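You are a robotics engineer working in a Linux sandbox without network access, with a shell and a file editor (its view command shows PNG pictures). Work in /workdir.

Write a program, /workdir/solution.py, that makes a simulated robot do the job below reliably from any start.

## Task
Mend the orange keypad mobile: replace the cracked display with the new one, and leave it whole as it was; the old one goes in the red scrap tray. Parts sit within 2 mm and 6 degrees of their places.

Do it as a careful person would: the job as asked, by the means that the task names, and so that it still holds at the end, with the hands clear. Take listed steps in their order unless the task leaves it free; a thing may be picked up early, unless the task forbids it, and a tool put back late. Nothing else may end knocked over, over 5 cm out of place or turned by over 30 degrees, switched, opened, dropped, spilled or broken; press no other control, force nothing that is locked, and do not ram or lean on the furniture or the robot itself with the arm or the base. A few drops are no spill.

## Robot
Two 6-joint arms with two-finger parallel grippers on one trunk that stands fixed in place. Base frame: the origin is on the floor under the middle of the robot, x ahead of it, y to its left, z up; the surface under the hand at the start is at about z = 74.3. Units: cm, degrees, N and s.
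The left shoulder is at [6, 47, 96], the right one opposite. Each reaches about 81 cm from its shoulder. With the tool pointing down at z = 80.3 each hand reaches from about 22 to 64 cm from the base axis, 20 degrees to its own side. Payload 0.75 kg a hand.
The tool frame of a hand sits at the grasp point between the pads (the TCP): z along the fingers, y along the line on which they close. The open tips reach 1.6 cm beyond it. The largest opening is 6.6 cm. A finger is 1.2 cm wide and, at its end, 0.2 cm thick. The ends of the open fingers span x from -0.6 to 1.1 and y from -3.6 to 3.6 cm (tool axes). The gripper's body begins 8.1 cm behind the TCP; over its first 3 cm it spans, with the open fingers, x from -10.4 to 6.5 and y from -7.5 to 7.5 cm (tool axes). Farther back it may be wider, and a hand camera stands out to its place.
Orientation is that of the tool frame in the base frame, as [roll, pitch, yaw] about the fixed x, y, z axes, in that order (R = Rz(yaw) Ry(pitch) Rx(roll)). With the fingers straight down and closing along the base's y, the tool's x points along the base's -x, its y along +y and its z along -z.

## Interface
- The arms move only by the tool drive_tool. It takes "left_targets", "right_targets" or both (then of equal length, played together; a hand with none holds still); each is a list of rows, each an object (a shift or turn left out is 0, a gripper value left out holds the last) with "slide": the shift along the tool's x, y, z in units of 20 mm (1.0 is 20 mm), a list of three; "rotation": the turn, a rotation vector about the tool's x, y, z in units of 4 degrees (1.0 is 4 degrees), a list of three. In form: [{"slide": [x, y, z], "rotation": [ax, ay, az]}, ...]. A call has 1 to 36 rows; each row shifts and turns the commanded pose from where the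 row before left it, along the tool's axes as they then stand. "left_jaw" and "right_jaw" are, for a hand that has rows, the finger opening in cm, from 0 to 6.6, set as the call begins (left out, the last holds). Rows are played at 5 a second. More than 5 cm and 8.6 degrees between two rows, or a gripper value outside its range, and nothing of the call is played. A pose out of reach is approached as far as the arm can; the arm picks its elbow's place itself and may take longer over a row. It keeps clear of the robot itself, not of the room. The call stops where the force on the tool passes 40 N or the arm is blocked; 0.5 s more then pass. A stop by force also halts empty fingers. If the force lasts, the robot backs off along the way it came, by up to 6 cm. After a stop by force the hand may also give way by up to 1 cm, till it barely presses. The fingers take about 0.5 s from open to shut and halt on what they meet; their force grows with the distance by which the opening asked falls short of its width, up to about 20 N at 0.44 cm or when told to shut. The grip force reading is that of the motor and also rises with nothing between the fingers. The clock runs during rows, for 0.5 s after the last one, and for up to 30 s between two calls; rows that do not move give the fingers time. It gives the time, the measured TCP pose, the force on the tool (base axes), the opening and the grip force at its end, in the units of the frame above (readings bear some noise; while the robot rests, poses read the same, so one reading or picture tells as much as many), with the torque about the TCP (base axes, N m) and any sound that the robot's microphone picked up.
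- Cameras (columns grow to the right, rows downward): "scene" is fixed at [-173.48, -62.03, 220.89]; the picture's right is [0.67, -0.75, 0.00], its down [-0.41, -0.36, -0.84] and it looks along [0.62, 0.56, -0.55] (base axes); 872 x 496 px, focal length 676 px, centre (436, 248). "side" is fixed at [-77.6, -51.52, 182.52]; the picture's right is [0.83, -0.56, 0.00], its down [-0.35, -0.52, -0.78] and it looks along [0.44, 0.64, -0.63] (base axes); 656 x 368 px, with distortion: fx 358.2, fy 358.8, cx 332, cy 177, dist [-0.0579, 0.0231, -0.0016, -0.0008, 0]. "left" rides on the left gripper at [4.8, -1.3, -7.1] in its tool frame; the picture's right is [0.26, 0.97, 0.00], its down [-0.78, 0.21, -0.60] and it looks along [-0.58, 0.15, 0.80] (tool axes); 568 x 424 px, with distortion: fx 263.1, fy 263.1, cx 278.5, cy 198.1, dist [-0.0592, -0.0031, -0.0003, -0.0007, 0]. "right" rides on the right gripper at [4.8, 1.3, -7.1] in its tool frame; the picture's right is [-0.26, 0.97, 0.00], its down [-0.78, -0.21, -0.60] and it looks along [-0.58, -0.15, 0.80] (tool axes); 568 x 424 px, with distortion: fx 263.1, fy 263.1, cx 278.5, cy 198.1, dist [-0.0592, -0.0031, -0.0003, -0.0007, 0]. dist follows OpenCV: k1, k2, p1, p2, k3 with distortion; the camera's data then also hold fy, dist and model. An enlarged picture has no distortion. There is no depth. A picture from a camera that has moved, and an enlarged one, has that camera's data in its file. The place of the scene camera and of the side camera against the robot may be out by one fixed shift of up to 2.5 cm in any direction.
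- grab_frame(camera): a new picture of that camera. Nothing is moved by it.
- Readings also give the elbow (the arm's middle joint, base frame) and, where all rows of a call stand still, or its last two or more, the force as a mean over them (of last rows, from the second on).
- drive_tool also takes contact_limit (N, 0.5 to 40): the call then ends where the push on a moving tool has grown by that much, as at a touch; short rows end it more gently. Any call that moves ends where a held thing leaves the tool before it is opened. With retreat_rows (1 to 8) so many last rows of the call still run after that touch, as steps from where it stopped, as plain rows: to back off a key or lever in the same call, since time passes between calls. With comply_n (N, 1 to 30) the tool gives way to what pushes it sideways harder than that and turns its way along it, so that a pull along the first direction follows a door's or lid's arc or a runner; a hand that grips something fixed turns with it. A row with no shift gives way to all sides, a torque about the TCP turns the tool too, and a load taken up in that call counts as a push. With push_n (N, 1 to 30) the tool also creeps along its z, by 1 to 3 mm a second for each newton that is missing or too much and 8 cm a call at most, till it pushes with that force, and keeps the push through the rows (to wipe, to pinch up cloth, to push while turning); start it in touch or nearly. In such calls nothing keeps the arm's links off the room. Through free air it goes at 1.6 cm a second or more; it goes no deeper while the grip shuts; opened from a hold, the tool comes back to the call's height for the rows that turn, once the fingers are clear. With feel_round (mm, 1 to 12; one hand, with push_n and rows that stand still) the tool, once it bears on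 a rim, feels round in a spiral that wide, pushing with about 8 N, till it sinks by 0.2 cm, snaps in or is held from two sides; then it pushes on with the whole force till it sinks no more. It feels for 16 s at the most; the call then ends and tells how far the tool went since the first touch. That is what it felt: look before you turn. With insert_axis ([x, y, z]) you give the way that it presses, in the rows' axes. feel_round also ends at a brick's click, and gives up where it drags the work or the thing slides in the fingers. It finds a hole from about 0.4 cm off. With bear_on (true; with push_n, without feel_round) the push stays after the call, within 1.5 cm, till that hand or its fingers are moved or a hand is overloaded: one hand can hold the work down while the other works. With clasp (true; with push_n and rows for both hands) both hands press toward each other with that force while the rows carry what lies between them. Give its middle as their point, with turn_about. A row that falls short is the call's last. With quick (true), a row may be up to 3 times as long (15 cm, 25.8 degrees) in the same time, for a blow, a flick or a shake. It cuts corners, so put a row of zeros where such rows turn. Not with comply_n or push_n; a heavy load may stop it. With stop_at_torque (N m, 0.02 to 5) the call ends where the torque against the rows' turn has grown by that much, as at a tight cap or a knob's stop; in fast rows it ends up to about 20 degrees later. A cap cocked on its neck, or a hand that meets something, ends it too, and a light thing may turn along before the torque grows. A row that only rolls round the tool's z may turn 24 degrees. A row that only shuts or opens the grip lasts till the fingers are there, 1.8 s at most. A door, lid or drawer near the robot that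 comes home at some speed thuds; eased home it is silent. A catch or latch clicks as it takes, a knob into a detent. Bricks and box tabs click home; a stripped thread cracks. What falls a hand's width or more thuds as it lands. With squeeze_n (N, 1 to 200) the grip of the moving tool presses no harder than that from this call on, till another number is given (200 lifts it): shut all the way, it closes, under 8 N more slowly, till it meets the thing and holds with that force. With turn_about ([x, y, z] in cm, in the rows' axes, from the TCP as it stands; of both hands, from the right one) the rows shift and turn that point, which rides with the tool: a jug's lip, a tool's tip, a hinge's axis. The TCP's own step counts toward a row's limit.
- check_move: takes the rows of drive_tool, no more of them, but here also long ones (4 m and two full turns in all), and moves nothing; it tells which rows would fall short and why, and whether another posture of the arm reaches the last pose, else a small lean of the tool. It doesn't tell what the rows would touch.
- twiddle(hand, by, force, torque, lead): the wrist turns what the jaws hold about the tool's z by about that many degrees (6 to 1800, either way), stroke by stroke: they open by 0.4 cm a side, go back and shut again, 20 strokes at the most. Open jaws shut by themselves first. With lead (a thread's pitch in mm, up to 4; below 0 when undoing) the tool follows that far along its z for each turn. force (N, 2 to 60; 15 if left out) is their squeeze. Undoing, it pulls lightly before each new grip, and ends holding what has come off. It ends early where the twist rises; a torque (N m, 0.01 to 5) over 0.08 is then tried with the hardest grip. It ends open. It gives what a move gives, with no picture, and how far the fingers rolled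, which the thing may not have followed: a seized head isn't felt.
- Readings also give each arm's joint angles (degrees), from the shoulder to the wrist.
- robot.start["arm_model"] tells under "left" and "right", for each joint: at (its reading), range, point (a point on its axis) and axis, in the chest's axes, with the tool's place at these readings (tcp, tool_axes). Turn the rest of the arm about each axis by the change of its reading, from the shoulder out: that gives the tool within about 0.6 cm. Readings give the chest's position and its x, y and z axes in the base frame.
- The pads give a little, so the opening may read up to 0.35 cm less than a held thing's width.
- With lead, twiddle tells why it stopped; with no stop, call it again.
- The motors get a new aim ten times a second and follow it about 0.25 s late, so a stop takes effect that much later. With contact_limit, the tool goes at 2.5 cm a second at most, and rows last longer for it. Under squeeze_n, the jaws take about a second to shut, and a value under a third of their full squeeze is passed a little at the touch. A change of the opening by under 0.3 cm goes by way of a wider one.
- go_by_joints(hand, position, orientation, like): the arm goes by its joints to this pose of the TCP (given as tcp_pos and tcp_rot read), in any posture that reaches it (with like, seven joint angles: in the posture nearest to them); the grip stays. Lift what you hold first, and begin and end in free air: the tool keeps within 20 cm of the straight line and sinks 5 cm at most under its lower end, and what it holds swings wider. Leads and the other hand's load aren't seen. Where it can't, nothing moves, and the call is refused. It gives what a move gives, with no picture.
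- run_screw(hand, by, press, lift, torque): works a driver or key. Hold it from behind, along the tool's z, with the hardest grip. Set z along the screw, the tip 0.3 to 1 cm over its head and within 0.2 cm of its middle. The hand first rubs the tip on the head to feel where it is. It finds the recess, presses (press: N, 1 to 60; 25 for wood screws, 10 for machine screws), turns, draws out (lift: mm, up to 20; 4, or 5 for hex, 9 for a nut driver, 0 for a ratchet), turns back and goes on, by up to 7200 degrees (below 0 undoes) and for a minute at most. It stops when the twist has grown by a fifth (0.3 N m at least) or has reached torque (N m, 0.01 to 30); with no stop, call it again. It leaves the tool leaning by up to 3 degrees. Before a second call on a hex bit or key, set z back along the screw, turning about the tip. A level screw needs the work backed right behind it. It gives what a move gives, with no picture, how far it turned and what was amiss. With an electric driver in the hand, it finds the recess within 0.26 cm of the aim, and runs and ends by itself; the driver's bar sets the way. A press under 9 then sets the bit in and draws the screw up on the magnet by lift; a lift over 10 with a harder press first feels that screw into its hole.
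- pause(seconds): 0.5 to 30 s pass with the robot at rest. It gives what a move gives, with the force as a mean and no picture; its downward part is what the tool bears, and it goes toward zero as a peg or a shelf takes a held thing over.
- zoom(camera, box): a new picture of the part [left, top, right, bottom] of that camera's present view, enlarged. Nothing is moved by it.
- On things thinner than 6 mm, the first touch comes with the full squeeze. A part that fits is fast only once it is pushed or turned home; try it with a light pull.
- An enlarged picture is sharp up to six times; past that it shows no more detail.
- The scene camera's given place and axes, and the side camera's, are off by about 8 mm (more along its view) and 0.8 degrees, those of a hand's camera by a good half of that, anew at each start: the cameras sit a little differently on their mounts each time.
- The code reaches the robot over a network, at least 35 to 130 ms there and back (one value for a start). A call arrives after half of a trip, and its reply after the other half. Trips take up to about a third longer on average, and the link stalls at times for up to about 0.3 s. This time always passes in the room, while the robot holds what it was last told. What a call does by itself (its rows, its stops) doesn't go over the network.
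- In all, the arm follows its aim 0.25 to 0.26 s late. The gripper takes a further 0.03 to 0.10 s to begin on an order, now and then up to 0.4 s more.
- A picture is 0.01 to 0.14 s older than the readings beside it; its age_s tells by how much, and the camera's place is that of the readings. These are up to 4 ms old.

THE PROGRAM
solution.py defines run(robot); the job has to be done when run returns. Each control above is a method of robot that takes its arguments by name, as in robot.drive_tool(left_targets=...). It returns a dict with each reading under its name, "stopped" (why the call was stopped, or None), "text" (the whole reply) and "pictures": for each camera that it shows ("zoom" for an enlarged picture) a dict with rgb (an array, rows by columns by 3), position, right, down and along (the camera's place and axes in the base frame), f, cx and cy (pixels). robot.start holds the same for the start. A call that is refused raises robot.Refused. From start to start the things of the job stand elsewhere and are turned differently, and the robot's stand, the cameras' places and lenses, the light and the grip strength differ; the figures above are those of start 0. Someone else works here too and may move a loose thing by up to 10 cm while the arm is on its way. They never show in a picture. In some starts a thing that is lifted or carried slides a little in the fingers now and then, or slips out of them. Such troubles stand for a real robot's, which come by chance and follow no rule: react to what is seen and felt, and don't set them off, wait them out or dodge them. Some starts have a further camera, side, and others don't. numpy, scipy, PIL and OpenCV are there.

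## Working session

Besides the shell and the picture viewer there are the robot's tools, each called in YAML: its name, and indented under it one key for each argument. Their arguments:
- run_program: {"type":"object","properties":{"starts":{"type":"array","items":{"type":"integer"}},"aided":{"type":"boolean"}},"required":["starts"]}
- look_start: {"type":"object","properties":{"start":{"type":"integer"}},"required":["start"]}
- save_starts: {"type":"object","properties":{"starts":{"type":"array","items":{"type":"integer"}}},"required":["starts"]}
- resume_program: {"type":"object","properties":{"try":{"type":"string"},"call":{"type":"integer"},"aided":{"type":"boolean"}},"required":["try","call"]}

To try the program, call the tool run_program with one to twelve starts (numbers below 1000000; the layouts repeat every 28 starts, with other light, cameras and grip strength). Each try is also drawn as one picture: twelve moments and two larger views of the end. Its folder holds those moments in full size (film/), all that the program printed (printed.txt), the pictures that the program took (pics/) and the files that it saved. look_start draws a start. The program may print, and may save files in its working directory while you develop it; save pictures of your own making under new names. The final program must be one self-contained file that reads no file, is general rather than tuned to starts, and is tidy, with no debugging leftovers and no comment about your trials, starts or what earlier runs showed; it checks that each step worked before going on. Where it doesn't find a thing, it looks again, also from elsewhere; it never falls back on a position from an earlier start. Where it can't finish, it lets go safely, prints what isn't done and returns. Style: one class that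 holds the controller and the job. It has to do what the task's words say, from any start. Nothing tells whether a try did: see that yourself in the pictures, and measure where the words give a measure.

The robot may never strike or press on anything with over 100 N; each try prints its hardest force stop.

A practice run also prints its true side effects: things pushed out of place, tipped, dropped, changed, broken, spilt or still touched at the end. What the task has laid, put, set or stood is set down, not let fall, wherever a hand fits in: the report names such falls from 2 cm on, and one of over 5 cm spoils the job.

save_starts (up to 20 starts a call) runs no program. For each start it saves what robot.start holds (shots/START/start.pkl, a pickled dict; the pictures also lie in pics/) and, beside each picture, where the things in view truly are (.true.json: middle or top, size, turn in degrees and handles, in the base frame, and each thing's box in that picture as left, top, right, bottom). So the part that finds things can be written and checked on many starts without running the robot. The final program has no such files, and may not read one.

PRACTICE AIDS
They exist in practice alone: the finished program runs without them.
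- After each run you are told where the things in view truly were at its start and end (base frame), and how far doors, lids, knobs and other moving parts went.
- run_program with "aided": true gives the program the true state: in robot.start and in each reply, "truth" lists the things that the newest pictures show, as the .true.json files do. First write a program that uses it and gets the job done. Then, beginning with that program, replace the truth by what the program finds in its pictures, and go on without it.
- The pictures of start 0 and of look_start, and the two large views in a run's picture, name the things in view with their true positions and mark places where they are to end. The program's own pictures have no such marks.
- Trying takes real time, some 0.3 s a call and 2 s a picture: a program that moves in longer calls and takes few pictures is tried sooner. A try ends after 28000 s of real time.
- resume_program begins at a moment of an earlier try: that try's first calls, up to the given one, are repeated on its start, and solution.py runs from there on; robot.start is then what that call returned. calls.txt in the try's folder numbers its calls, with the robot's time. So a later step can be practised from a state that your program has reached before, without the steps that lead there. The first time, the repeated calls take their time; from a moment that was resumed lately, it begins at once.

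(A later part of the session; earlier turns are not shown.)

```bash
cd /workdir && cat src/1_base.py
```

```text
"""Mends the keypad mobile: takes it apart, swaps the cracked display for the new one and closes it again.

Lengths are in cm, angles in degrees, poses are 4x4 matrices. The work is done in the jig's frame: its origin is the
middle of the jig's top, x points to the phone's camera end and z up. A part's origin is the middle of its foot.
"""
from contextlib import suppress
from copy import copy
from itertools import product
from types import SimpleNamespace as Record

import cv2
import numpy as np
from numpy.linalg import inv, norm
from scipy.fft import irfft2, rfft2
from scipy.spatial.transform import Rotation


# ---------------------------------------------------------------- poses

def pose(rotation=None, position=(0, 0, 0)):
    T = np.eye(4)
    T[:3, 3] = position
    if rotation is not None:
        T[:3, :3] = rotation
    return T


def rotation_by(vector):
    return cv2.Rodrigues(np.radians(np.asarray(vector, float)))[0]


def shift(x=0.0, y=0.0, z=0.0):
    return pose(None, (x, y, z))


def turn(x=0.0, y=0.0, z=0.0):
    return pose(rotation_by((x, y, z)))


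def apply(T, points):
    return np.asarray(points, float) @ np.swapaxes(T[..., :3, :3], -1, -2) + (T[..., None, :3, 3] if T.ndim > 2
                                                                              else T[:3, 3])


def twist(x):
    return pose(rotation_by(x[3:]), x[:3])


def untwist(T):
    return np.r_[T[:3, 3], np.degrees(Rotation.from_matrix(T[:3, :3]).as_rotvec())]


def gap(A, B):
    """Shift and turn from pose A to pose B, in the frame that both are given in."""
    return untwist(pose(B[:3, :3] @ A[:3, :3].T, B[:3, 3] - A[:3, 3]))


def between(A, B, share):
    step = gap(A, B) * share
    return pose(rotation_by(step[3:]) @ A[:3, :3], A[:3, 3] + step[:3])


def heading(T):
    """The turn about the vertical, by whichever of the x and y axes lies flatter."""
    x, y = (T[0, 0], T[1, 0]) if abs(T[2, 0]) < abs(T[2, 1]) + 0.3 else (T[1, 1], -T[0, 1])
    return np.degrees(np.arctan2(y, x))


def slope(T):
    return np.degrees(np.arccos(np.clip(T[2, 2], -1, 1)))


def levelled(T, z):
    return shift(T[0, 3], T[1, 3], z) @ turn(z=heading(T))


def unit(v):
    return v / np.maximum(norm(v, axis=-1, keepdims=True), 1e-9)


# ---------------------------------------------------------------- what the things look like

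# Each colour with the share by which its brightness varies.
COLOURS = {
    'mat': ((80, 130, 168), .25), 'wall': ((80, 115, 145), .4), 'metal': ((170, 165, 163), .35),
    'red': ((170, 44, 42), .3), 'orange': ((250, 136, 62), .15), 'stripe': ((203, 102, 46), .03),
    'black': ((42, 40, 42), .3), 'dark': ((80, 81, 82), .25), 'shade': ((58, 58, 60), .45),
    'grey': ((145, 145, 148), .12), 'yellow': ((250, 195, 50), .2), 'lens': ((80, 72, 62), .3),
    'white': ((215, 216, 210), .12), 'key': ((146, 149, 140), .05), 'sheet': ((145, 141, 130), .12),
    'green': ((54, 170, 78), .15), 'navy': ((45, 70, 108), .25), 'flex': ((215, 132, 50), .2),
    'gold': ((160, 122, 42), .55), 'glass': ((30, 40, 95), .5), 'cell': ((48, 108, 74), .2), 'pad': ((185, 146, 60), .3),
    'olive': ((66, 82, 45), .35), 'moss': ((32, 62, 42), .5),
}
COLOUR_INDEX = {name: i for i, name in enumerate(COLOURS)}
# What colours turn into on an upright face, which gets little light and mirrors the mat.
DIMMED = {'gold': 'olive', 'pad': 'olive', 'cell': 'moss', 'dark': 'black', 'shade': 'black', 'white': 'wall'}
DIM = np.array([COLOUR_INDEX[DIMMED.get(name, name)] for name in COLOURS])
RGB = np.array([rgb for rgb, _ in COLOURS.values()], np.float32)
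SPREAD = np.array([spread for _, spread in COLOURS.values()], np.float32)
GLOSSY = np.isin(list(COLOURS), ['red', 'orange', 'stripe', 'yellow', 'green', 'flex', 'gold', 'cell', 'pad'])


def contrast_tables(ceiling):
    """For each pair of colours, clipped at a ceiling: the channel weights that best tell them apart, and how well."""
    rgb = np.minimum(RGB, ceiling)
    varying = SPREAD[:, None] * RGB * (RGB < ceiling)
    variance = varying[:, :, None] * varying[:, None]
    step = rgb[:, None] - rgb
    w = np.linalg.solve(14 ** 2 * np.eye(3) + variance[:, None] + variance, step[..., None])[..., 0]
    power = np.maximum((w * step).sum(-1), 1e-6)
    return np.float32(w / power[..., None]), np.sqrt(power)


def block(colour, x, y, z, corner=0.05, bevel=0.0, edges='t', side=None):
    """A box. Its top (t) and bottom (b) outlines, short of its rounded corners, are looked for in pictures.

    Its other edges (o) are looked for only when it is seen from the side or from below.
    """
    return Record(colour=colour, side=side or colour, lo=np.array([x[0], y[0], z[0]], float),
                  hi=np.array([x[1], y[1], z[1]], float), round=False, corner=corner, bevel=bevel, edges=edges)


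def patch(colour, x, y, z, edges='t'):
    return block(colour, x, y, (z - 0.01, z + 0.003), 0.02, edges=edges)


def disc(colour, x, y, z, rx, ry=None, edges='t'):
    solid = patch(colour, (x - rx, x + rx), (y - (ry or rx), y + (ry or rx)), z, edges)
    solid.round = True
    return solid


def pair(near, far):
    return [(near, far), (-far, -near)]


def outline(solid, up, step):
    """Points along the top or bottom outline of a solid, each with its direction."""
    middle, half = (solid.lo + solid.hi) / 2, (solid.hi - solid.lo) / 2
    middle[2] += up * (half[2] - solid.bevel)
    if solid.round:
        count = max(4, int(1.5 * np.pi * (half[0] + half[1]) / step))
        for a in np.linspace(0, 2 * np.pi, count, endpoint=False):
            yield middle + half * (np.cos(a), np.sin(a), 0), half * (-np.sin(a), np.cos(a), 0)
        return
    for axis in (0, 1):
        length = max(half[axis] - solid.corner - 0.04, 0)
        count = max(1, round(2 * length / step))
        along, across = np.eye(3)[axis], np.eye(3)[1 - axis]
        for t in ((np.arange(count) + 0.5) / count * 2 - 1) * length:
            for sign in (1, -1):
                yield middle + along * t + across * sign * (half[1 - axis] - solid.bevel), np.cross([0, 0, sign], across)


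def other_edges(solid, step):
    yield from outline(solid, -1, step)
    for x, y, z in box_corners(solid.lo + solid.bevel, solid.hi - solid.bevel)[1::2]:
        for below in np.arange(step, z - solid.lo[2] - step / 2, step):
            yield np.array([x, y, z - below]), np.array([0, 0, 1.0])


def shape(solids, step=0.2):
    edges = [(point, direction, {'t': 1, 'b': -1, 'o': 0}[face], solid.bevel, i)
             for i, solid in enumerate(solids) for face in solid.edges for point, direction
             in (other_edges(solid, step) if face == 'o' else outline(solid, 1 if face == 't' else -1, step))]
    points, directions, ups, bevels, owners = map(np.array, zip(*edges))
    directions = unit(directions)
    lo, hi = np.array([s.lo for s in solids]), np.array([s.hi for s in solids])
    return Record(lo=lo, hi=hi, round=np.array([s.round for s in solids]), low=lo.min(0), high=hi.max(0),
                  colour=np.array([[COLOUR_INDEX[s.colour], COLOUR_INDEX[s.side]] for s in solids]),
                  points=points, directions=directions, bevels=bevels, owners=owners, usual=ups != 0, up=2,
                  outward=np.cross(directions, [0, 0, 1.0]) + ups[:, None] * [0, 0, 1.0])


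def as_lit(form, T):
    """A shape as it looks in a pose: of one that has tumbled, only the face that is now on top is bright."""
    if slope(T) < TUMBLED:
        return form
    return Record(**{**vars(form), 'colour': np.c_[form.colour[:, 0], DIM[form.colour[:, 0]]],
                     'up': np.abs(T[2, :3]).argmax(), 'usual': form.usual | True})


def box_corners(lo, hi):
    return np.array([(x, y, z) for x in (lo[0], hi[0]) for y in (lo[1], hi[1]) for z in (lo[2], hi[2])])


def display(face, marks):
    return shape([block('white', (-2.6, 2.6), (-2.1, 2.1), (0, 0.54), edges='tb'),
                  patch(face, (-2.49, 2.49), (-1.99, 1.99), 0.55, '' if face == 'white' else 't'),
                  patch('flex', (-2.6, -0.8), (-1, 1), 0.56), patch('dark', (-1.28, -0.93), (-0.78, 0.78), 0.6)] + marks)


MAT = -2.0
TUMBLED = 70
JIG = shape(
    [block('mat', (-60, 60), (-60, 60), (MAT - 1, MAT), edges=''),
     block('wall', (-8.79, 8.79), (-3.79, 3.79), (MAT, -0.06), edges=''),
     block('metal', (-8.8, 8.8), (-3.8, 3.8), (-0.06, 0), 0.5), disc('yellow', -4, -3.3, 0.04, 0.39)]
    + [block('red', x, (-2.2, 2.2), (0, 0.7), 0.1, 0.08) for x in pair(6.63, 7.59)]
    + [block('red', x, y, (0, 0.45), 0.1, 0.08) for x in pair(5.2, 6.2) for y in pair(2.7, 3.2)]
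    # The phone's front shell and keypad, which stay in the jig.
    + [block('dark', (-6.6, 6.6), (-2.7, 2.7), (0.12, 0.3), 0.45, 0.08, 'b'),
       block('dark', (-6.6, -2.5), (-2.7, 2.7), (0.3, 0.9), 0.45),
       block('dark', (-2.5, 0.57), (-2.25, 2.25), (0.3, 0.9), edges=''),
       block('dark', (5.83, 6.6), (-2.7, 2.7), (0.3, 0.9), 0.45), patch('white', (-5.73, 0.3), (-2.12, 2.12), 0.9)]
    + [block('dark', (5, 6.1), y, (0.3, 0.9)) for y in pair(2.13, 2.7)]
    + [disc('key', -5.18 + 0.958 * i, y, 0.905, 0.3, 0.42) for i in range(6) for y in (-1.26, 0, 1.26)])
BOARD = shape(
    [block('navy', (-6.23, 6.23), (-2.37, 2.37), (0, 0.1)), block('metal', (0.32, 2.12), (-1.56, 1.56), (0.1, 0.42))]
    + [patch('pad', (-0.7, -0.28), (y - 0.14, y + 0.14), 0.14) for y in (-0.2, -0.7, -1.2)])
FRAME = shape(
    [block('grey', (-6.15, 6.15), y, (0.67, 1.13), 0) for y in pair(2.1, 2.7)]
    + [block('grey', x, (-2.25, 2.25), (0.67, 1.15), 0) for x in pair(5.9, 6.6)]
    + [block('grey', x, (-2.1, 2.1), (0.67, 1.15), side='shade')
       for x in ((-5.95, -5.53), (-0.15, 0.23), (2.21, 2.6), (4.17, 4.57), (5.83, 5.95))]
    + [block('grey', x, y, (0.67, 1.15), side='shade')
       for x, half in (((-5.55, -0.1), 2.03), ((0.18, 2.25), 1.64), ((2.56, 4.2), 1.53), ((4.53, 5.87), 0.63))
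       for y in pair(half, 2.12)]
    + [block('grey', x, (-2.7, 2.7), (0.57, 1.14), edges='') for x in pair(5.9, 6.45)]
    + [block('grey', (-2.45, 4.95), y, (0, 0.67), edges='b') for y in pair(2.4, 2.7)]
    + [block('grey', x, (-2.4, 2.4), (1.15, 1.42), edges='') for x in pair(6.0, 6.3)])
BATTERY = shape([block('cell', (-2.69, 2.62), (-2, 2), (0, 1.0), 0.1, 0.05, 'to'),
                 patch('white', (1.65, 2.53), (-1.92, 1.92), 1.08)]
                + [patch('pad', (2.05, 2.6), (y - 0.15, y + 0.15), -0.01) for y in (-0.2, -0.7, -1.2)], 0.13)
SPEAKER = shape([block('dark', (-0.77, 0.77), (-1.52, 1.52), (0, 0.97), bevel=0.03, edges='to'),
                 disc('white', 0.01, 0, 1.07, 0.55, 1.17), disc('dark', 0.01, 0, 1.1, 0.35, 0.885)], 0.15)
CAMERA = shape([block('gold', (-0.595, 0.595), (-0.595, 0.595), (0, 0.9), edges='to'),
                block('shade', (-0.29, 0.29), (-0.29, 0.29), (0.9, 0.99), edges=''),
                disc('shade', 0, 0, 1.0, 0.415), disc('glass', 0, 0, 1.02, 0.211)], 0.08)
COVER_BODY = [block('orange', (-6.6, 6.6), (-2.7, 2.7), (0.05, 0.9), 0.45, 0.08, 'tb'), disc('lens', 5.2, 0, 0.92, 0.55)]
COVER = shape(
    COVER_BODY + [patch('stripe', (-5.29 + 0.54 * k, -5.07 + 0.54 * k), (-1.66, 1.66), 0.91) for k in range(10)]
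    + [disc('lens', x, y, 0.9, 0.1, edges='') for x in (2.93, 3.35, 3.77) for y in np.arange(-2.5, 3) * 0.51])
TRAY_FLOOR = 0.4
TRAY = shape([block('red', (-5.4, 5.4), (-4.4, 4.4), (0, TRAY_FLOOR), edges='')]
             + [block('red', x, (-4.7, 4.7), (0, 2.4), 1.0) for x in pair(5.2, 5.75)]
             + [block('red', (-5.7, 5.7), y, (0, 2.4), 1.0) for y in pair(4.2, 4.75)], 0.3)


def kind(title, form, seat=(0, 0, 0), rim=0.0, low=0.0, width=0.0, along=(0,), others=(), symmetry=360, clicks=0):
    """A thing of the job.

    rim: how far over its seat it rests when it misses it. low: the lowest that a fingertip goes over its foot.
    width, along: the grip across it and the places along it where the fingers have room in the phone.
    others: grips (x, y, turn, width) for outside the phone. clicks: how many catches hold once it is home.
    """
    grips = [(x, 0, 0, width, True) for x in along] + [(*grip, False) for grip in others]
    hull = np.stack(np.meshgrid(*np.linspace(form.low[:2], form.high[:2], 14).T, (0, form.high[2])), -1).reshape(-1, 3)
    return Record(title=title, shape=form, hull=hull, middle=np.array([0, 0, 0.48 * form.high[2]]), seat=shift(*seat),
                  long=form.high[0] > 5, rim=rim, low=low, grips=grips, symmetry=symmetry, clicks=clicks)


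OFF_CENTRE = [(x, 0, 0, 5.4) for x in (-1.5, 1.5, -3, 3, -4.5, 4.5)]
DISPLAY = dict(seat=(3.2, 0, 0.3), rim=0.6, low=0.04, width=4.2, along=(-0.4, 0, -1.0),
               others=[(0.6, 0, 0, 4.2), (1.2, 0, 0, 4.2)] + [(0, y, 90, 5.2) for y in (0, -1.2, 1.2)])
KINDS = {
    'cover': kind('back cover', COVER, (0, 0, 1.5), 0.25, 0.27, 5.4, others=OFF_CENTRE, clicks=2),
    'battery': kind('battery', BATTERY, (-2.82, 0, 1), 0.5, 0.56, 4.0, (0, -0.8, 0.8),
                    [(0, y, 90, 5.36) for y in (0, -1, 1)]),
    'speaker': kind('speaker', SPEAKER, (3.38, 0, 1), 0.5, 0.54, 3.0, symmetry=180,
                    others=[(0, y, 90, 1.54) for y in (0, -0.7, 0.7)]),
    'camera': kind('camera module', CAMERA, (5.2, 0, 1), 0.5, 0.54, 1.2, (-0.08,), [(0, 0, 90, 1.2)], symmetry=90),
    'frame': kind('middle frame', FRAME, (0, 0, 0.33), 0.7, 0.47, 5.4, clicks=1,
                  others=OFF_CENTRE + [(0.04, y, 90, 0.38) for y in (0, -0.7, 0.7)]),
    'board': kind('main board', BOARD, (0, 0, 0.9), 0.4, 0.1, 3.08, (1.2,), [(1.22, 0, 90, 1.78)]),
    'old': kind('cracked display', display('sheet', []), **DISPLAY),
    'new': kind('new display', display('white', [disc('green', 1.3, 0.1, 0.56, 0.7)]), **DISPLAY),
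    'tray': kind('scrap tray', TRAY, symmetry=180),
}
SMALL = ['battery', 'speaker', 'camera']
STACK = ['cover', *SMALL, 'frame', 'board']
# What has to be out of the phone before a part can be taken out or put in, from the top down.
ABOVE = {'old': STACK, 'new': STACK, 'board': STACK[:5], 'frame': STACK[:4], 'camera': STACK[:1], 'speaker': STACK[:1],
         'battery': STACK[:1], 'cover': [], 'tray': []}
# How far frame and cover stand over their seats till their catches hold.
PROUD = 0.17


# ---------------------------------------------------------------- pictures

def lens_of(shot):
    axes = np.array([shot['right'], shot['down'], shot['along']]).T
    return Record(f=np.array([shot['f'], shot.get('fy', shot['f'])]), c=np.array([shot['cx'], shot['cy']]) - 0.5,
                  k=np.array(shot.get('dist', [0] * 5), float), size=np.array(shot['rgb'].shape[1::-1]),
                  given=pose(Rotation.from_matrix(axes).as_matrix(), shot['position']))


def bluish(rgb):
    return (rgb[..., 2] > 1.3 * rgb[..., 0]) & (rgb[..., 1] > 1.12 * rgb[..., 0]) & (rgb[..., 2] > 45)


def picture(shot, gain=(1, 1, 1), scene=()):
    """A picture, balanced so that the mat has its known colour; by the given gain where little mat shows."""
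    pic = lens_of(shot)
    rgb = shot['rgb'].astype(np.float32)
    uv = np.stack(np.meshgrid(*(np.arange(0.0, n, 6) for n in pic.size)), -1).reshape(-1, 2)
< truncated lines 297-411 >
...colour.min(1) >= 0)
    ok &= pic.quality[colour[:, 1], colour[:, 0]] > 1.3
    # The outline of a thing in front must not be taken for an edge that runs close beside it, and a thing that
    # seems sunk into the jig lies on it.
    others = [member for k, member in enumerate(scene) if k not in moving and member[0] is not JIG]
    beside = (uv[:, None] + normal[:, None] * [[-7], [7]]).reshape(-1, 2)
    ok &= cast(others, rays(pic, beside))[0].reshape(-1, 2).min(1) > X[:, 2] + (0.5 if 0 in moving else -0.8)
    return Record(X=X[ok], direction=direction[ok], uv=uv[ok], normal=normal[ok], tangent=tangent[ok],
                  weights=pic.contrast[colour[ok, 1], colour[ok, 0]])


def edge_offsets(pic, edges, reach):
    """For each expected edge point: how many pixels off the edge lies, whether it was found, and its contrast."""
    steps = np.arange(-reach - 2, reach + 2.01, 0.5)
    uv = edges.uv[:, None] + edges.normal[:, None] * steps[:, None]
    profile = sum(sample(pic.rgb, uv + edges.tangent[:, None] * s) for s in (-1, 0, 1)) / 3
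    profile = (profile * edges.weights[:, None]).sum(2)
    rise = (profile[:, 8:] - profile[:, :-8]) * 0.3 + (profile[:, 6:-2] - profile[:, 2:-6]) * 0.7
    steps, inner = steps[5:-5], rise[:, 1:-1]
    peak = (inner >= rise[:, :-2]) & (inner > rise[:, 2:]) & (inner > 0.16)
    score = np.where(peak, np.minimum(inner, 0.9) * np.exp(-0.7 * (steps / reach) ** 2), 0)
    best, i = score.argmax(1), np.arange(len(score))
    a, b, c = rise[i, best], rise[i, best + 1], rise[i, best + 2]
    return steps[best] + 0.25 * (a - c) / np.minimum(a - 2 * b + c, -1e-6), score[i, best] > 0, b


def edge_jacobian(pic, edges, T):
    """Pixels along each edge's normal for 1 cm or 1 degree of the frame T."""
    lever = edges.X - T[:3, 3]
    motions = [T[:3, i] for i in range(3)] + [np.cross(T[:3, i], lever) * np.pi / 180 for i in range(3)]
    return np.stack([((project(pic, edges.X + 1e-3 * m) - edges.uv) * edges.normal).sum(1) * 1e3 for m in motions], 1)


def refine(pic, scene, moving, start, sigma, reaches=(6, 4, 2), traced=None):
    """Fits the frame with which the scene's moving members go to the picture's edges, from start and within sigma.

    The edges are those of the traced members, or of all that move. They are good to a pixel, or to 0.3 mm at best.
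    """
    prior = np.diag(1 / np.asarray(sigma, float) ** 2)
    fit = nothing = Record(T=start, share=0.0, count=0, covariance=inv(prior))
    for reach in reaches:
        edges = visible_edges(pic, moved(scene, moving, fit.T @ inv(start)), traced or moving)
        if len(edges.X) < 8:
            return nothing
        grain = max(1, 0.03 * pic.f[0] / np.median(edges.X[:, 2]))
        offsets, found, strength = edge_offsets(pic, edges, round(reach * grain))
        offsets, J = offsets / grain, edge_jacobian(pic, edges, fit.T) / grain
        so_far, x = untwist(inv(start) @ fit.T), np.zeros(6)
        for scale in (reach, reach / 2, max(reach / 4, 0.6), max(reach / 5, 0.6)):
            w = found * np.minimum(strength, 0.7) / (1 + ((offsets - J @ x) / scale) ** 2) ** 2
            information = J.T @ (J * w[:, None]) + prior
            x = np.linalg.solve(information, J.T @ (w * offsets) - prior @ so_far)
        good = found & (np.abs(offsets - J @ x) < 1.0)
        fit = Record(T=fit.T @ twist(x), share=good.mean(), count=int(good.sum()),
                     covariance=inv(information - 0.98 * prior))
    return fit


def search(pic, scene, moving, start, span, turns=(0,)):
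    """The shift (up to span along the frame's x and y) and turn about its z with the most contrast on the edges."""
    edges = visible_edges(pic, scene, moving)
    if len(edges.X) < 8:
        return start
    some = np.linspace(0, len(edges.X) - 1, min(len(edges.X), 260)).astype(int)
    points, directions = apply(inv(start), edges.X[some]), edges.direction[some] @ start[:3, :3]
    scale = pic.f[0] / np.median(edges.X[:, 2])
    blur = float(np.clip(span * scale / 9, 1.2, 5.0))
    image, step = cv2.GaussianBlur(pic.rgb, (0, 0), blur * 0.6), blur * 1.2 / scale
    steps = np.arange(-np.ceil(span / step), np.ceil(span / step) + 1) * step
    shifts = np.stack(np.meshgrid(steps, steps, [0.0]), -1).reshape(-1, 3)
    best = (-np.inf, start)
    for angle in turns:
        R = rotation_by((0, 0, angle))
        turned = points @ R.T
        uv = project(pic, apply(start, turned[None] + shifts[:, None]))
        tangent = unit(project(pic, apply(start, turned + 0.01 * directions @ R.T)) - project(pic, apply(start, turned)))
        normal = np.c_[-tangent[:, 1], tangent[:, 0]] * blur
        rise = ((sample(image, uv + normal) - sample(image, uv - normal)) * edges.weights[some]).sum(2)
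        score = np.clip(rise, -0.1, 0.5).mean(1)
        if score.max() > best[0]:
            best = (score.max(), start @ pose(R, shifts[score.argmax()]))
    return best[1]


def agreement(pic, scene, k):
    """How much better the picture's colours fit the scene with member k than without it.

    Returns the mean over its pixels, from -1 to 1, and the sum.
    """
    form, T = scene[k]
    box = project(pic, apply(T, box_corners(form.low, form.high)))
    lo, hi = np.clip(box.min(0), 0, pic.size), np.clip(box.max(0), 0, pic.size)
    uv = np.stack(np.meshgrid(*(np.linspace(a, b, 44) for a, b in zip(lo, hi))), -1).reshape(-1, 2)
    uv = uv[in_view(pic, uv)]
    directions = rays(pic, uv)
    depth, colour, _, _ = cast([scene[k]], directions)
    depth_behind, behind, _, _ = cast(scene[:k] + scene[k + 1:], directions)
    shows = (colour >= 0) & (depth < depth_behind + 0.3)
    if shows.sum() < 30:
        return 0.0, 0.0
    rgb = sample(pic.rgb, uv[shows][None])[0]
    gain = likeness(pic, rgb, colour[shows]) - likeness(pic, rgb, behind[shows])
    return float(gain.mean()), float(gain.sum() * np.prod((hi - lo) / 43))


# ---------------------------------------------------------------- maps of the bench, seen from above

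CELL = 0.25
MAP_ORIGIN = np.array([-36.0, -32.0])
MAP = np.stack(np.meshgrid(np.arange(-36, 36, CELL), np.arange(-32, 28, CELL), [0.0]), -1)[:, :, 0]


def cells(points):
    """Map rows and columns of points."""
    at = np.clip(((points[..., :2] - MAP_ORIGIN) / CELL).round().astype(int), 0, np.array(MAP.shape[1::-1]) - 1)
    return at[..., 1], at[..., 0]


def disk(radius):
    return cv2.getStructuringElement(cv2.MORPH_ELLIPSE, (2 * round(radius / CELL) + 1,) * 2)


def grown(image, margin):
    return cv2.dilate(image, disk(margin))


def height_map(members):
    heights = np.full(MAP.shape[:2], MAT, np.float32)
    solids = [apply(T, box_corners(lo, hi)) for form, T in members for lo, hi in zip(form.lo, form.hi)
              if hi[2] - lo[2] > 0.05]
    for corners in sorted(solids, key=lambda c: c[:, 2].max()):
        polygon = cv2.convexHull(((corners[:, :2] - MAP_ORIGIN) / CELL * 16).round().astype(np.int32))
        cv2.fillConvexPoly(heights, polygon, float(corners[:, 2].max()), shift=4)
    return heights


def stamp(form, angle):
    """The colour of a shape from straight above, turned by angle, on map cells round its origin (-1: none)."""
    reach = np.ceil(norm(form.high[:2]) / CELL)
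    steps = np.arange(-reach, reach + 1) * CELL
    grid = np.stack(np.meshgrid(steps, steps, [500.0]), -1).reshape(-1, 3)
    from_above = shift(z=500) @ turn(x=180) @ turn(z=angle)
    return cast([(form, from_above)], grid * [1, -1, 1] / 500)[1].reshape(len(steps), -1)


def sightings(pic, view, scene, thing, levels):
    """Likely poses of a thing that is not part of the scene, best first. levels: (height, weight of each map cell)."""
    form, size = thing.shape, MAP.shape[:2]
    uv = np.stack(np.meshgrid(*(np.arange(0.5, n, 2) for n in pic.size)), -1)
    rgb = sample(pic.rgb, uv)
    explained = likeness(pic, rgb, cast(scene, rays(pic, uv).reshape(-1, 3))[1].reshape(uv.shape[:2]))
    colours = np.unique(form.colour[:, 0])
    gains = [likeness(pic, rgb, c) for c in colours]
    if thing.name in SMALL:
        # It may show any of its faces.
        body = np.maximum(*(likeness(pic, rgb, c) for c in (form.colour[0, 0], DIM[form.colour[0, 0]])))
        gains = [np.maximum(gain, 0.7 * body) for gain in gains]
    gains = [(gain - explained) * in_view(pic, uv) for gain in gains]
    spectra, too_wide = [], disk(form.high[:2].min() + 1)
    for z, _ in levels:
        X = apply(view, MAP + (0, 0, z + form.high[2] * 0.8))
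        at = project(pic, X)
        seen = in_view(pic, at) & (X[..., 2] > 0.6 * norm(X, axis=-1))
        maps = [sample(gain, (at - 0.5) / 2) * seen for gain in gains]
        spectra.append(rfft2([m - cv2.morphologyEx(np.maximum(m, 0), cv2.MORPH_OPEN, too_wide) for m in maps]))
    found = []
    for angle in range(0, thing.symmetry, 10):
        labels = stamp(form, angle)
        masks = rfft2(np.float32([labels == c for c in colours]) / np.float32((labels >= 0).sum()), size).conj()
        for (z, weight), spectrum in zip(levels, spectra):
            score = np.float32(np.roll(irfft2((spectrum * masks).sum(0), size), len(labels) // 2, (0, 1)) * weight)
            for _ in range(2):
                row, column = np.unravel_index(score.argmax(), size)
                found.append((score[row, column], shift(*MAP[row, column, :2], z) @ turn(z=angle)))
                cv2.circle(score, (int(column), int(row)), len(labels) // 2, 0, -1)
    found.sort(key=lambda entry: -entry[0])
    best = []
    for score, T in found:
        if score > max(0.15, 0.5 * found[0][0]) and all(norm(T[:2, 3] - other[:2, 3]) > 1.5 for other in best):
            best.append(T)
    return best[:3]


# ---------------------------------------------------------------- the arm and its hand

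TIP = shift(z=1.6)
# Joints: waist, upper arm from the vertical, elbow bend, forearm roll, wrist pitch, tool roll.
FRICTION = np.array([0.18, 0.95, 0.5, 0.27, 0.33, 0.18])


def about(axis, angle):
    """Rotation matrices about the y (1) or z (2) axis, for any array of angles."""
    c, s = np.cos(np.radians(angle)), np.sin(np.radians(angle))
    i, j = (axis + 1) % 3, (axis + 2) % 3
    R = np.zeros(np.shape(angle) + (3, 3))
    R[..., axis, axis], R[..., i, i], R[..., j, j], R[..., j, i], R[..., i, j] = 1, c, c, s, -s
    return R


def forward(arm, q):
    upper = about(2, q[0]) @ about(1, q[1])
    lower = upper @ about(1, q[2])
    tool = lower @ about(2, q[3]) @ about(1, q[4]) @ about(2, q[5])
    return pose(tool, arm.shoulder + arm.links @ [upper[:, 2], lower[:, 2], tool[:, 2]])


def inverse(arm, T):
    """Joints for one tool pose or an array of them; the elbow comes out straight where it is out of reach."""
    upper, lower, hand = arm.links
    x, y, z = np.moveaxis(T[..., :3, 3] - hand * T[..., :3, 2] - arm.shoulder, -1, 0)
    bend = np.arccos(np.clip((x * x + y * y + z * z - upper ** 2 - lower ** 2) / (2 * upper * lower), -1, 1))
    lean = np.arctan2(np.hypot(x, y), z) - np.arctan2(lower * np.sin(bend), upper + lower * np.cos(bend))
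    waist = np.arctan2(y, x)
    W = np.swapaxes(about(2, np.degrees(waist)) @ about(1, np.degrees(lean + bend)), -1, -2) @ T[..., :3, :3]
    return np.degrees(np.stack([waist, lean, bend, np.arctan2(W[..., 1, 2], W[..., 0, 2]),
                                np.arccos(np.clip(W[..., 2, 2], -1, 1)), np.arctan2(W[..., 2, 1], -W[..., 2, 0])], -1))


def sag(q):
    """By how much the joints must be told to stand higher than wanted, for the arm's own weight."""
    upper, lower = np.sin(np.radians([q[1], q[1] + q[2]]))
    return np.array([0, -0.88 * upper - 0.47 * lower, -0.47 * lower, 0, -0.15, 0])


def hand_pose(direction, lean):
    """Fingers down, the camera on the side that direction names, and the tips swung toward that side by lean."""
    return turn(z=direction) @ turn(y=-lean) @ turn(x=180)


def finger_points(opening):
    return np.array([(x, side * (opening / 2 + y), -d) for d in (0, 0.6, 1.2, 2, 3, 4.5) for side in (1, -1)
                     for x in np.linspace(-0.5 - 0.35 * d, 0.5 + 0.21 * d, 3) for y in (0.1 * d, 0.21 + 0.42 * d)])


HAND_BODY = np.array([(x, y, -9.7) for x in np.linspace(-10.4, 6.5, 7) for y in np.linspace(-7.5, 7.5, 7)]
                     + [(6.3, y, -8.7) for y in (-3, 0, 3)])


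def finger_edges(opening):
    """Points and directions along the outline of the fingers' ends, in the fingertips' frame."""
    points, directions = [], []
    for side in (1, -1):
        for a, b in (((0.49, 0, 0), (-0.49, 0, 0)), ((1.12, 1.47, -3), (0.49, 0.21, 0)),
                     ((-0.49, 0, 0), (-1.55, 0.3, -3))):
            a, b = ((np.array(p) + (0, opening / 2, 0)) * (1, side, 1) for p in (a, b))
            points += [a + (b - a) * u for u in np.linspace(0.1, 0.9, 13)]
            directions += [unit(b - a) * side] * 13
    return np.array(points), np.array(directions)


def finger_mask(pic, mount, opening):
    end = [(0.49, 0, 0), (-0.49, 0, 0), (0.49, 0.21, 0), (-0.49, 0.21, 0)]
    waist = [(1.4, 2.0, -4.2), (1.4, 0.38, -4.2), (-1.95, 0.38, -4.2), (-1.95, 2.0, -4.2)]
    root = [(x, y, z) for x, z in ((2.1, -5.6), (2.65, -6.4), (2.7, -8), (-3.3, -8)) for y in (0.66, 2.95)]
    mask = np.zeros(pic.size[::-1], np.uint8)
    for side in (1, -1):
        for hull in (end + waist, waist + root):
            X = apply(inv(mount), (np.array(hull) + (0, opening / 2, 0)) * (1, side, 1))
            X[:, 2] = np.maximum(X[:, 2], 0.8)
            cv2.fillConvexPoly(mask, cv2.convexHull(np.clip(project(pic, X), -4000, 4000).round().astype(np.int32)), 1)
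    return cv2.dilate(mask, np.ones((7, 7), np.uint8))


def fit_mount(mount, shots):
    """The camera's place against the fingertips, from (picture, opening) pairs, and the share of edges that fit."""
    mount = mount.copy()
    for reach in (45, 25, 12, 6, 3, 3):
        rows, offsets, view = [], [], inv(mount)
        for pic, opening in shots:
            points, directions = finger_edges(opening)
            X = apply(view, points)
            uv = project(pic, X)
            tangent = unit(project(pic, X + 0.01 * directions @ view[:3, :3].T) - uv)
            edges = Record(X=X, uv=uv, tangent=tangent, normal=np.c_[-tangent[:, 1], tangent[:, 0]],
                           weights=np.tile(pic.contrast[COLOUR_INDEX['mat'], COLOUR_INDEX['black']], (len(X), 1)))
            offset, found, _ = edge_offsets(pic, edges, reach)
            found &= ((uv > 3) & (uv < pic.size - 4)).all(1)
            rows.append(edge_jacobian(pic, edges, view)[found, :3])
            offsets.append(offset[found])
        J, offsets, x = np.vstack(rows), np.concatenate(offsets), np.zeros(3)
        for scale in (reach, reach / 2, reach / 4, reach / 4):
            w = 1 / (1 + ((offsets - J @ x) / scale) ** 2) ** 2
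            x = np.linalg.solve(J.T @ (J * w[:, None]) + np.eye(3), J.T @ (w * offsets))
        mount[:3, 3] -= x
    return mount, np.sum(np.abs(offsets - J @ x) < 1.2) / (len(shots) * len(X))
```

```bash
cd /workdir && sed -n 295,412p src/1_base.py
```

```text
    rgb = shot['rgb'].astype(np.float32)
    uv = np.stack(np.meshgrid(*(np.arange(0.0, n, 6) for n in pic.size)), -1).reshape(-1, 2)
    coarse = rgb[::6, ::6].reshape(-1, 3)
    mat = coarse[bluish(coarse) & (cast(scene, rays(pic, uv))[1] <= COLOUR_INDEX['mat'])]
    pic.gain = RGB[COLOUR_INDEX['mat']] / np.median(mat, axis=0) if len(mat) > 200 else np.float32(gain)
    pic.rgb, pic.ceiling = rgb * pic.gain, 247 * pic.gain
    pic.contrast, pic.quality = contrast_tables(pic.ceiling)
    pic.hidden = np.zeros(rgb.shape[:2], np.uint8)
    return pic


def project(lens, X):
    z = np.maximum(X[..., 2], 1e-3)
    x, y, k = X[..., 0] / z, X[..., 1] / z, lens.k
    r2 = np.minimum(x * x + y * y, 3.0)
    radial = 1 + r2 * (k[0] + r2 * k[1])
    return np.stack([x * radial + 2 * k[2] * x * y + k[3] * (r2 + 2 * x * x),
                     y * radial + 2 * k[3] * x * y + k[2] * (r2 + 2 * y * y)], -1) * lens.f + lens.c


def rays(lens, uv):
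    d = np.concatenate([(uv - lens.c) / lens.f, np.ones(uv.shape[:-1] + (1,))], -1)
    for _ in range(6 if lens.k.any() else 0):
        d[..., :2] += (uv - project(lens, d)) / lens.f
    return d


def sample(image, uv):
    uv = uv.astype(np.float32)
    return cv2.remap(image, uv[..., 0], uv[..., 1], cv2.INTER_LINEAR, borderMode=cv2.BORDER_REPLICATE)


def in_view(pic, uv):
    at = np.clip(uv, 0, pic.size - 1).round().astype(int)
    return (uv > 4).all(-1) & (uv < pic.size - 5).all(-1) & (pic.hidden[at[..., 1], at[..., 0]] == 0)


def likeness(pic, rgb, colour):
    """From 0 to 1: how well pixels of a picture match a colour (one index, or one for each pixel)."""
    # Glare can make the main board as bright as the mat, but its blue stays the more violet one.
    red, green, blue = np.moveaxis(rgb, -1, 0)
    violet = np.clip(((red + blue) / 2 - green) / 4, 0, 1) * np.clip((blue - red) / 15 - 1, 0, 1)
    mean, glossy = RGB[colour], GLOSSY[colour]
    length, tint = norm(mean, axis=-1), mean - mean.mean(-1, keepdims=True)
    rgb = np.where(rgb > pic.ceiling, np.maximum(rgb, mean), rgb)
    glare = rgb.mean(-1) - mean.mean(-1) * (rgb * tint).sum(-1) / ((tint ** 2).sum(-1) + 1)
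    rgb = rgb - (np.clip(glare, 0, 0.15 * length) * glossy)[..., None]
    scale = (rgb * mean).sum(-1) / length ** 2
    hue_error = norm(rgb - scale[..., None] * mean, axis=-1) / (7 + 0.05 * norm(rgb, axis=-1))
    brightness_error = (scale - 1) / (SPREAD[colour] * 0.6 + 0.08 + 12 / length + 0.1 * glossy)
    match = 1 / (1 + ((hue_error ** 2 + brightness_error ** 2) / 3) ** 2)
    return np.select([np.equal(colour, COLOUR_INDEX['navy']), np.equal(colour, COLOUR_INDEX['mat'])],
                     [np.maximum(0.6 * match, violet), match * (1 - violet)], match).astype(np.float32)


def cast(scene, directions):
    """First hits of camera rays on a scene of (shape, pose in the camera's frame): depth, colour, member, solid."""
    depth = np.full(len(directions), 1e6)
    colour, member, solid = (np.full(len(directions), -1) for _ in range(3))
    for k, (form, T) in enumerate(scene):
        origin = (-T[:3, 3] @ T[:3, :3]).astype(np.float32)
        v = (directions @ T[:3, :3]).astype(np.float32)
        v[np.abs(v) < 1e-7] = 1e-7
        a, b = (form.low - origin) / v, (form.high - origin) / v
        index = np.flatnonzero(np.minimum(a, b).max(1) <= np.maximum(a, b).min(1))
        v = v[index]
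        enter = np.full((len(index), len(form.lo)), -1e9, np.float32)
        leave = -enter
        for axis in (form.up - 2, form.up - 1, form.up):
            a, b = ((bound[:, axis] - origin[axis]).astype(np.float32) / v[:, axis, None] for bound in (form.lo, form.hi))
            near = np.minimum(a, b)
            enter, leave = np.maximum(enter, near), np.minimum(leave, np.maximum(a, b))
        hit, on_side, r = (enter <= leave) & (enter > 0), (enter > near).astype(int), form.round
        offset = 2 * (origin[:2] + enter[:, r, None] * v[:, None, :2]) - (form.lo + form.hi)[r, :2]
        hit[:, r] &= ((offset / (form.hi - form.lo)[r, :2]) ** 2).sum(-1) <= 1
        enter = np.where(hit, enter - 1e-5 * np.arange(len(form.lo)), 1e6)
        first = enter.argmin(1)
        t = enter[np.arange(len(first)), first]
        nearer = t < depth[index] - 1e-4
        index, first = index[nearer], first[nearer]
        depth[index], member[index], solid[index] = t[nearer], k, first
        colour[index] = form.colour[first, on_side[nearer, first]]
    return depth, colour, member, solid


def apart(form, A, B):
    """How far the top corners of a shape lie apart, at the most, between two poses."""
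    corners = box_corners(form.low, form.high)[1::2]
    return norm(apply(A, corners) - apply(B, corners), axis=1).max()


def moved(scene, moving, motion):
    return [(form, motion @ T if k in moving else T) for k, (form, T) in enumerate(scene)]


def visible_edges(pic, scene, moving):
    """The outline points of the scene's moving members that part two colours in this view."""
    X, direction, owner = [], [], []
    for k in moving:
        form, T = scene[k]
        points, along = apply(T, form.points), form.directions @ T[:3, :3].T
        side = unit(np.cross(along, points))
        side *= np.sign((side * (form.outward @ T[:3, :3].T)).sum(1))[:, None]
        used = form.usual | (unit(T[:3, 3]) @ T[:3, 2] > -0.55)
        X.append((points + side * form.bevels[:, None])[used])
        direction.append(along[used])
        owner.append(np.c_[np.full(len(points), k), form.owners][used])
    X, direction, owner = np.vstack(X), np.vstack(direction), np.vstack(owner)
    uv = project(pic, X)
    ok = in_view(pic, uv) & (X[:, 2] > 2) & ((X[:, :2] ** 2).sum(1) < 2.4 * X[:, 2] ** 2)
    X, direction, owner, uv = X[ok], direction[ok], owner[ok], uv[ok]
    tangent = unit(project(pic, X + 0.01 * direction) - uv)
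    normal = np.c_[-tangent[:, 1], tangent[:, 0]]
    flanks = (uv[:, None] + normal[:, None] * [[-1.6], [1.6]]).reshape(-1, 2)
    depth, colour, member, solid = (a.reshape(-1, 2) for a in cast(scene, rays(pic, flanks)))
    own = (member == owner[:, :1]) & (solid == owner[:, 1:]) & (np.abs(depth - X[:, 2:]) < 0.5)
    ok = own.any(1) & ~(~own & (depth < X[:, 2:] - 0.25)).any(1) & (colour.min(1) >= 0)
    ok &= pic.quality[colour[:, 1], colour[:, 0]] > 1.3
```

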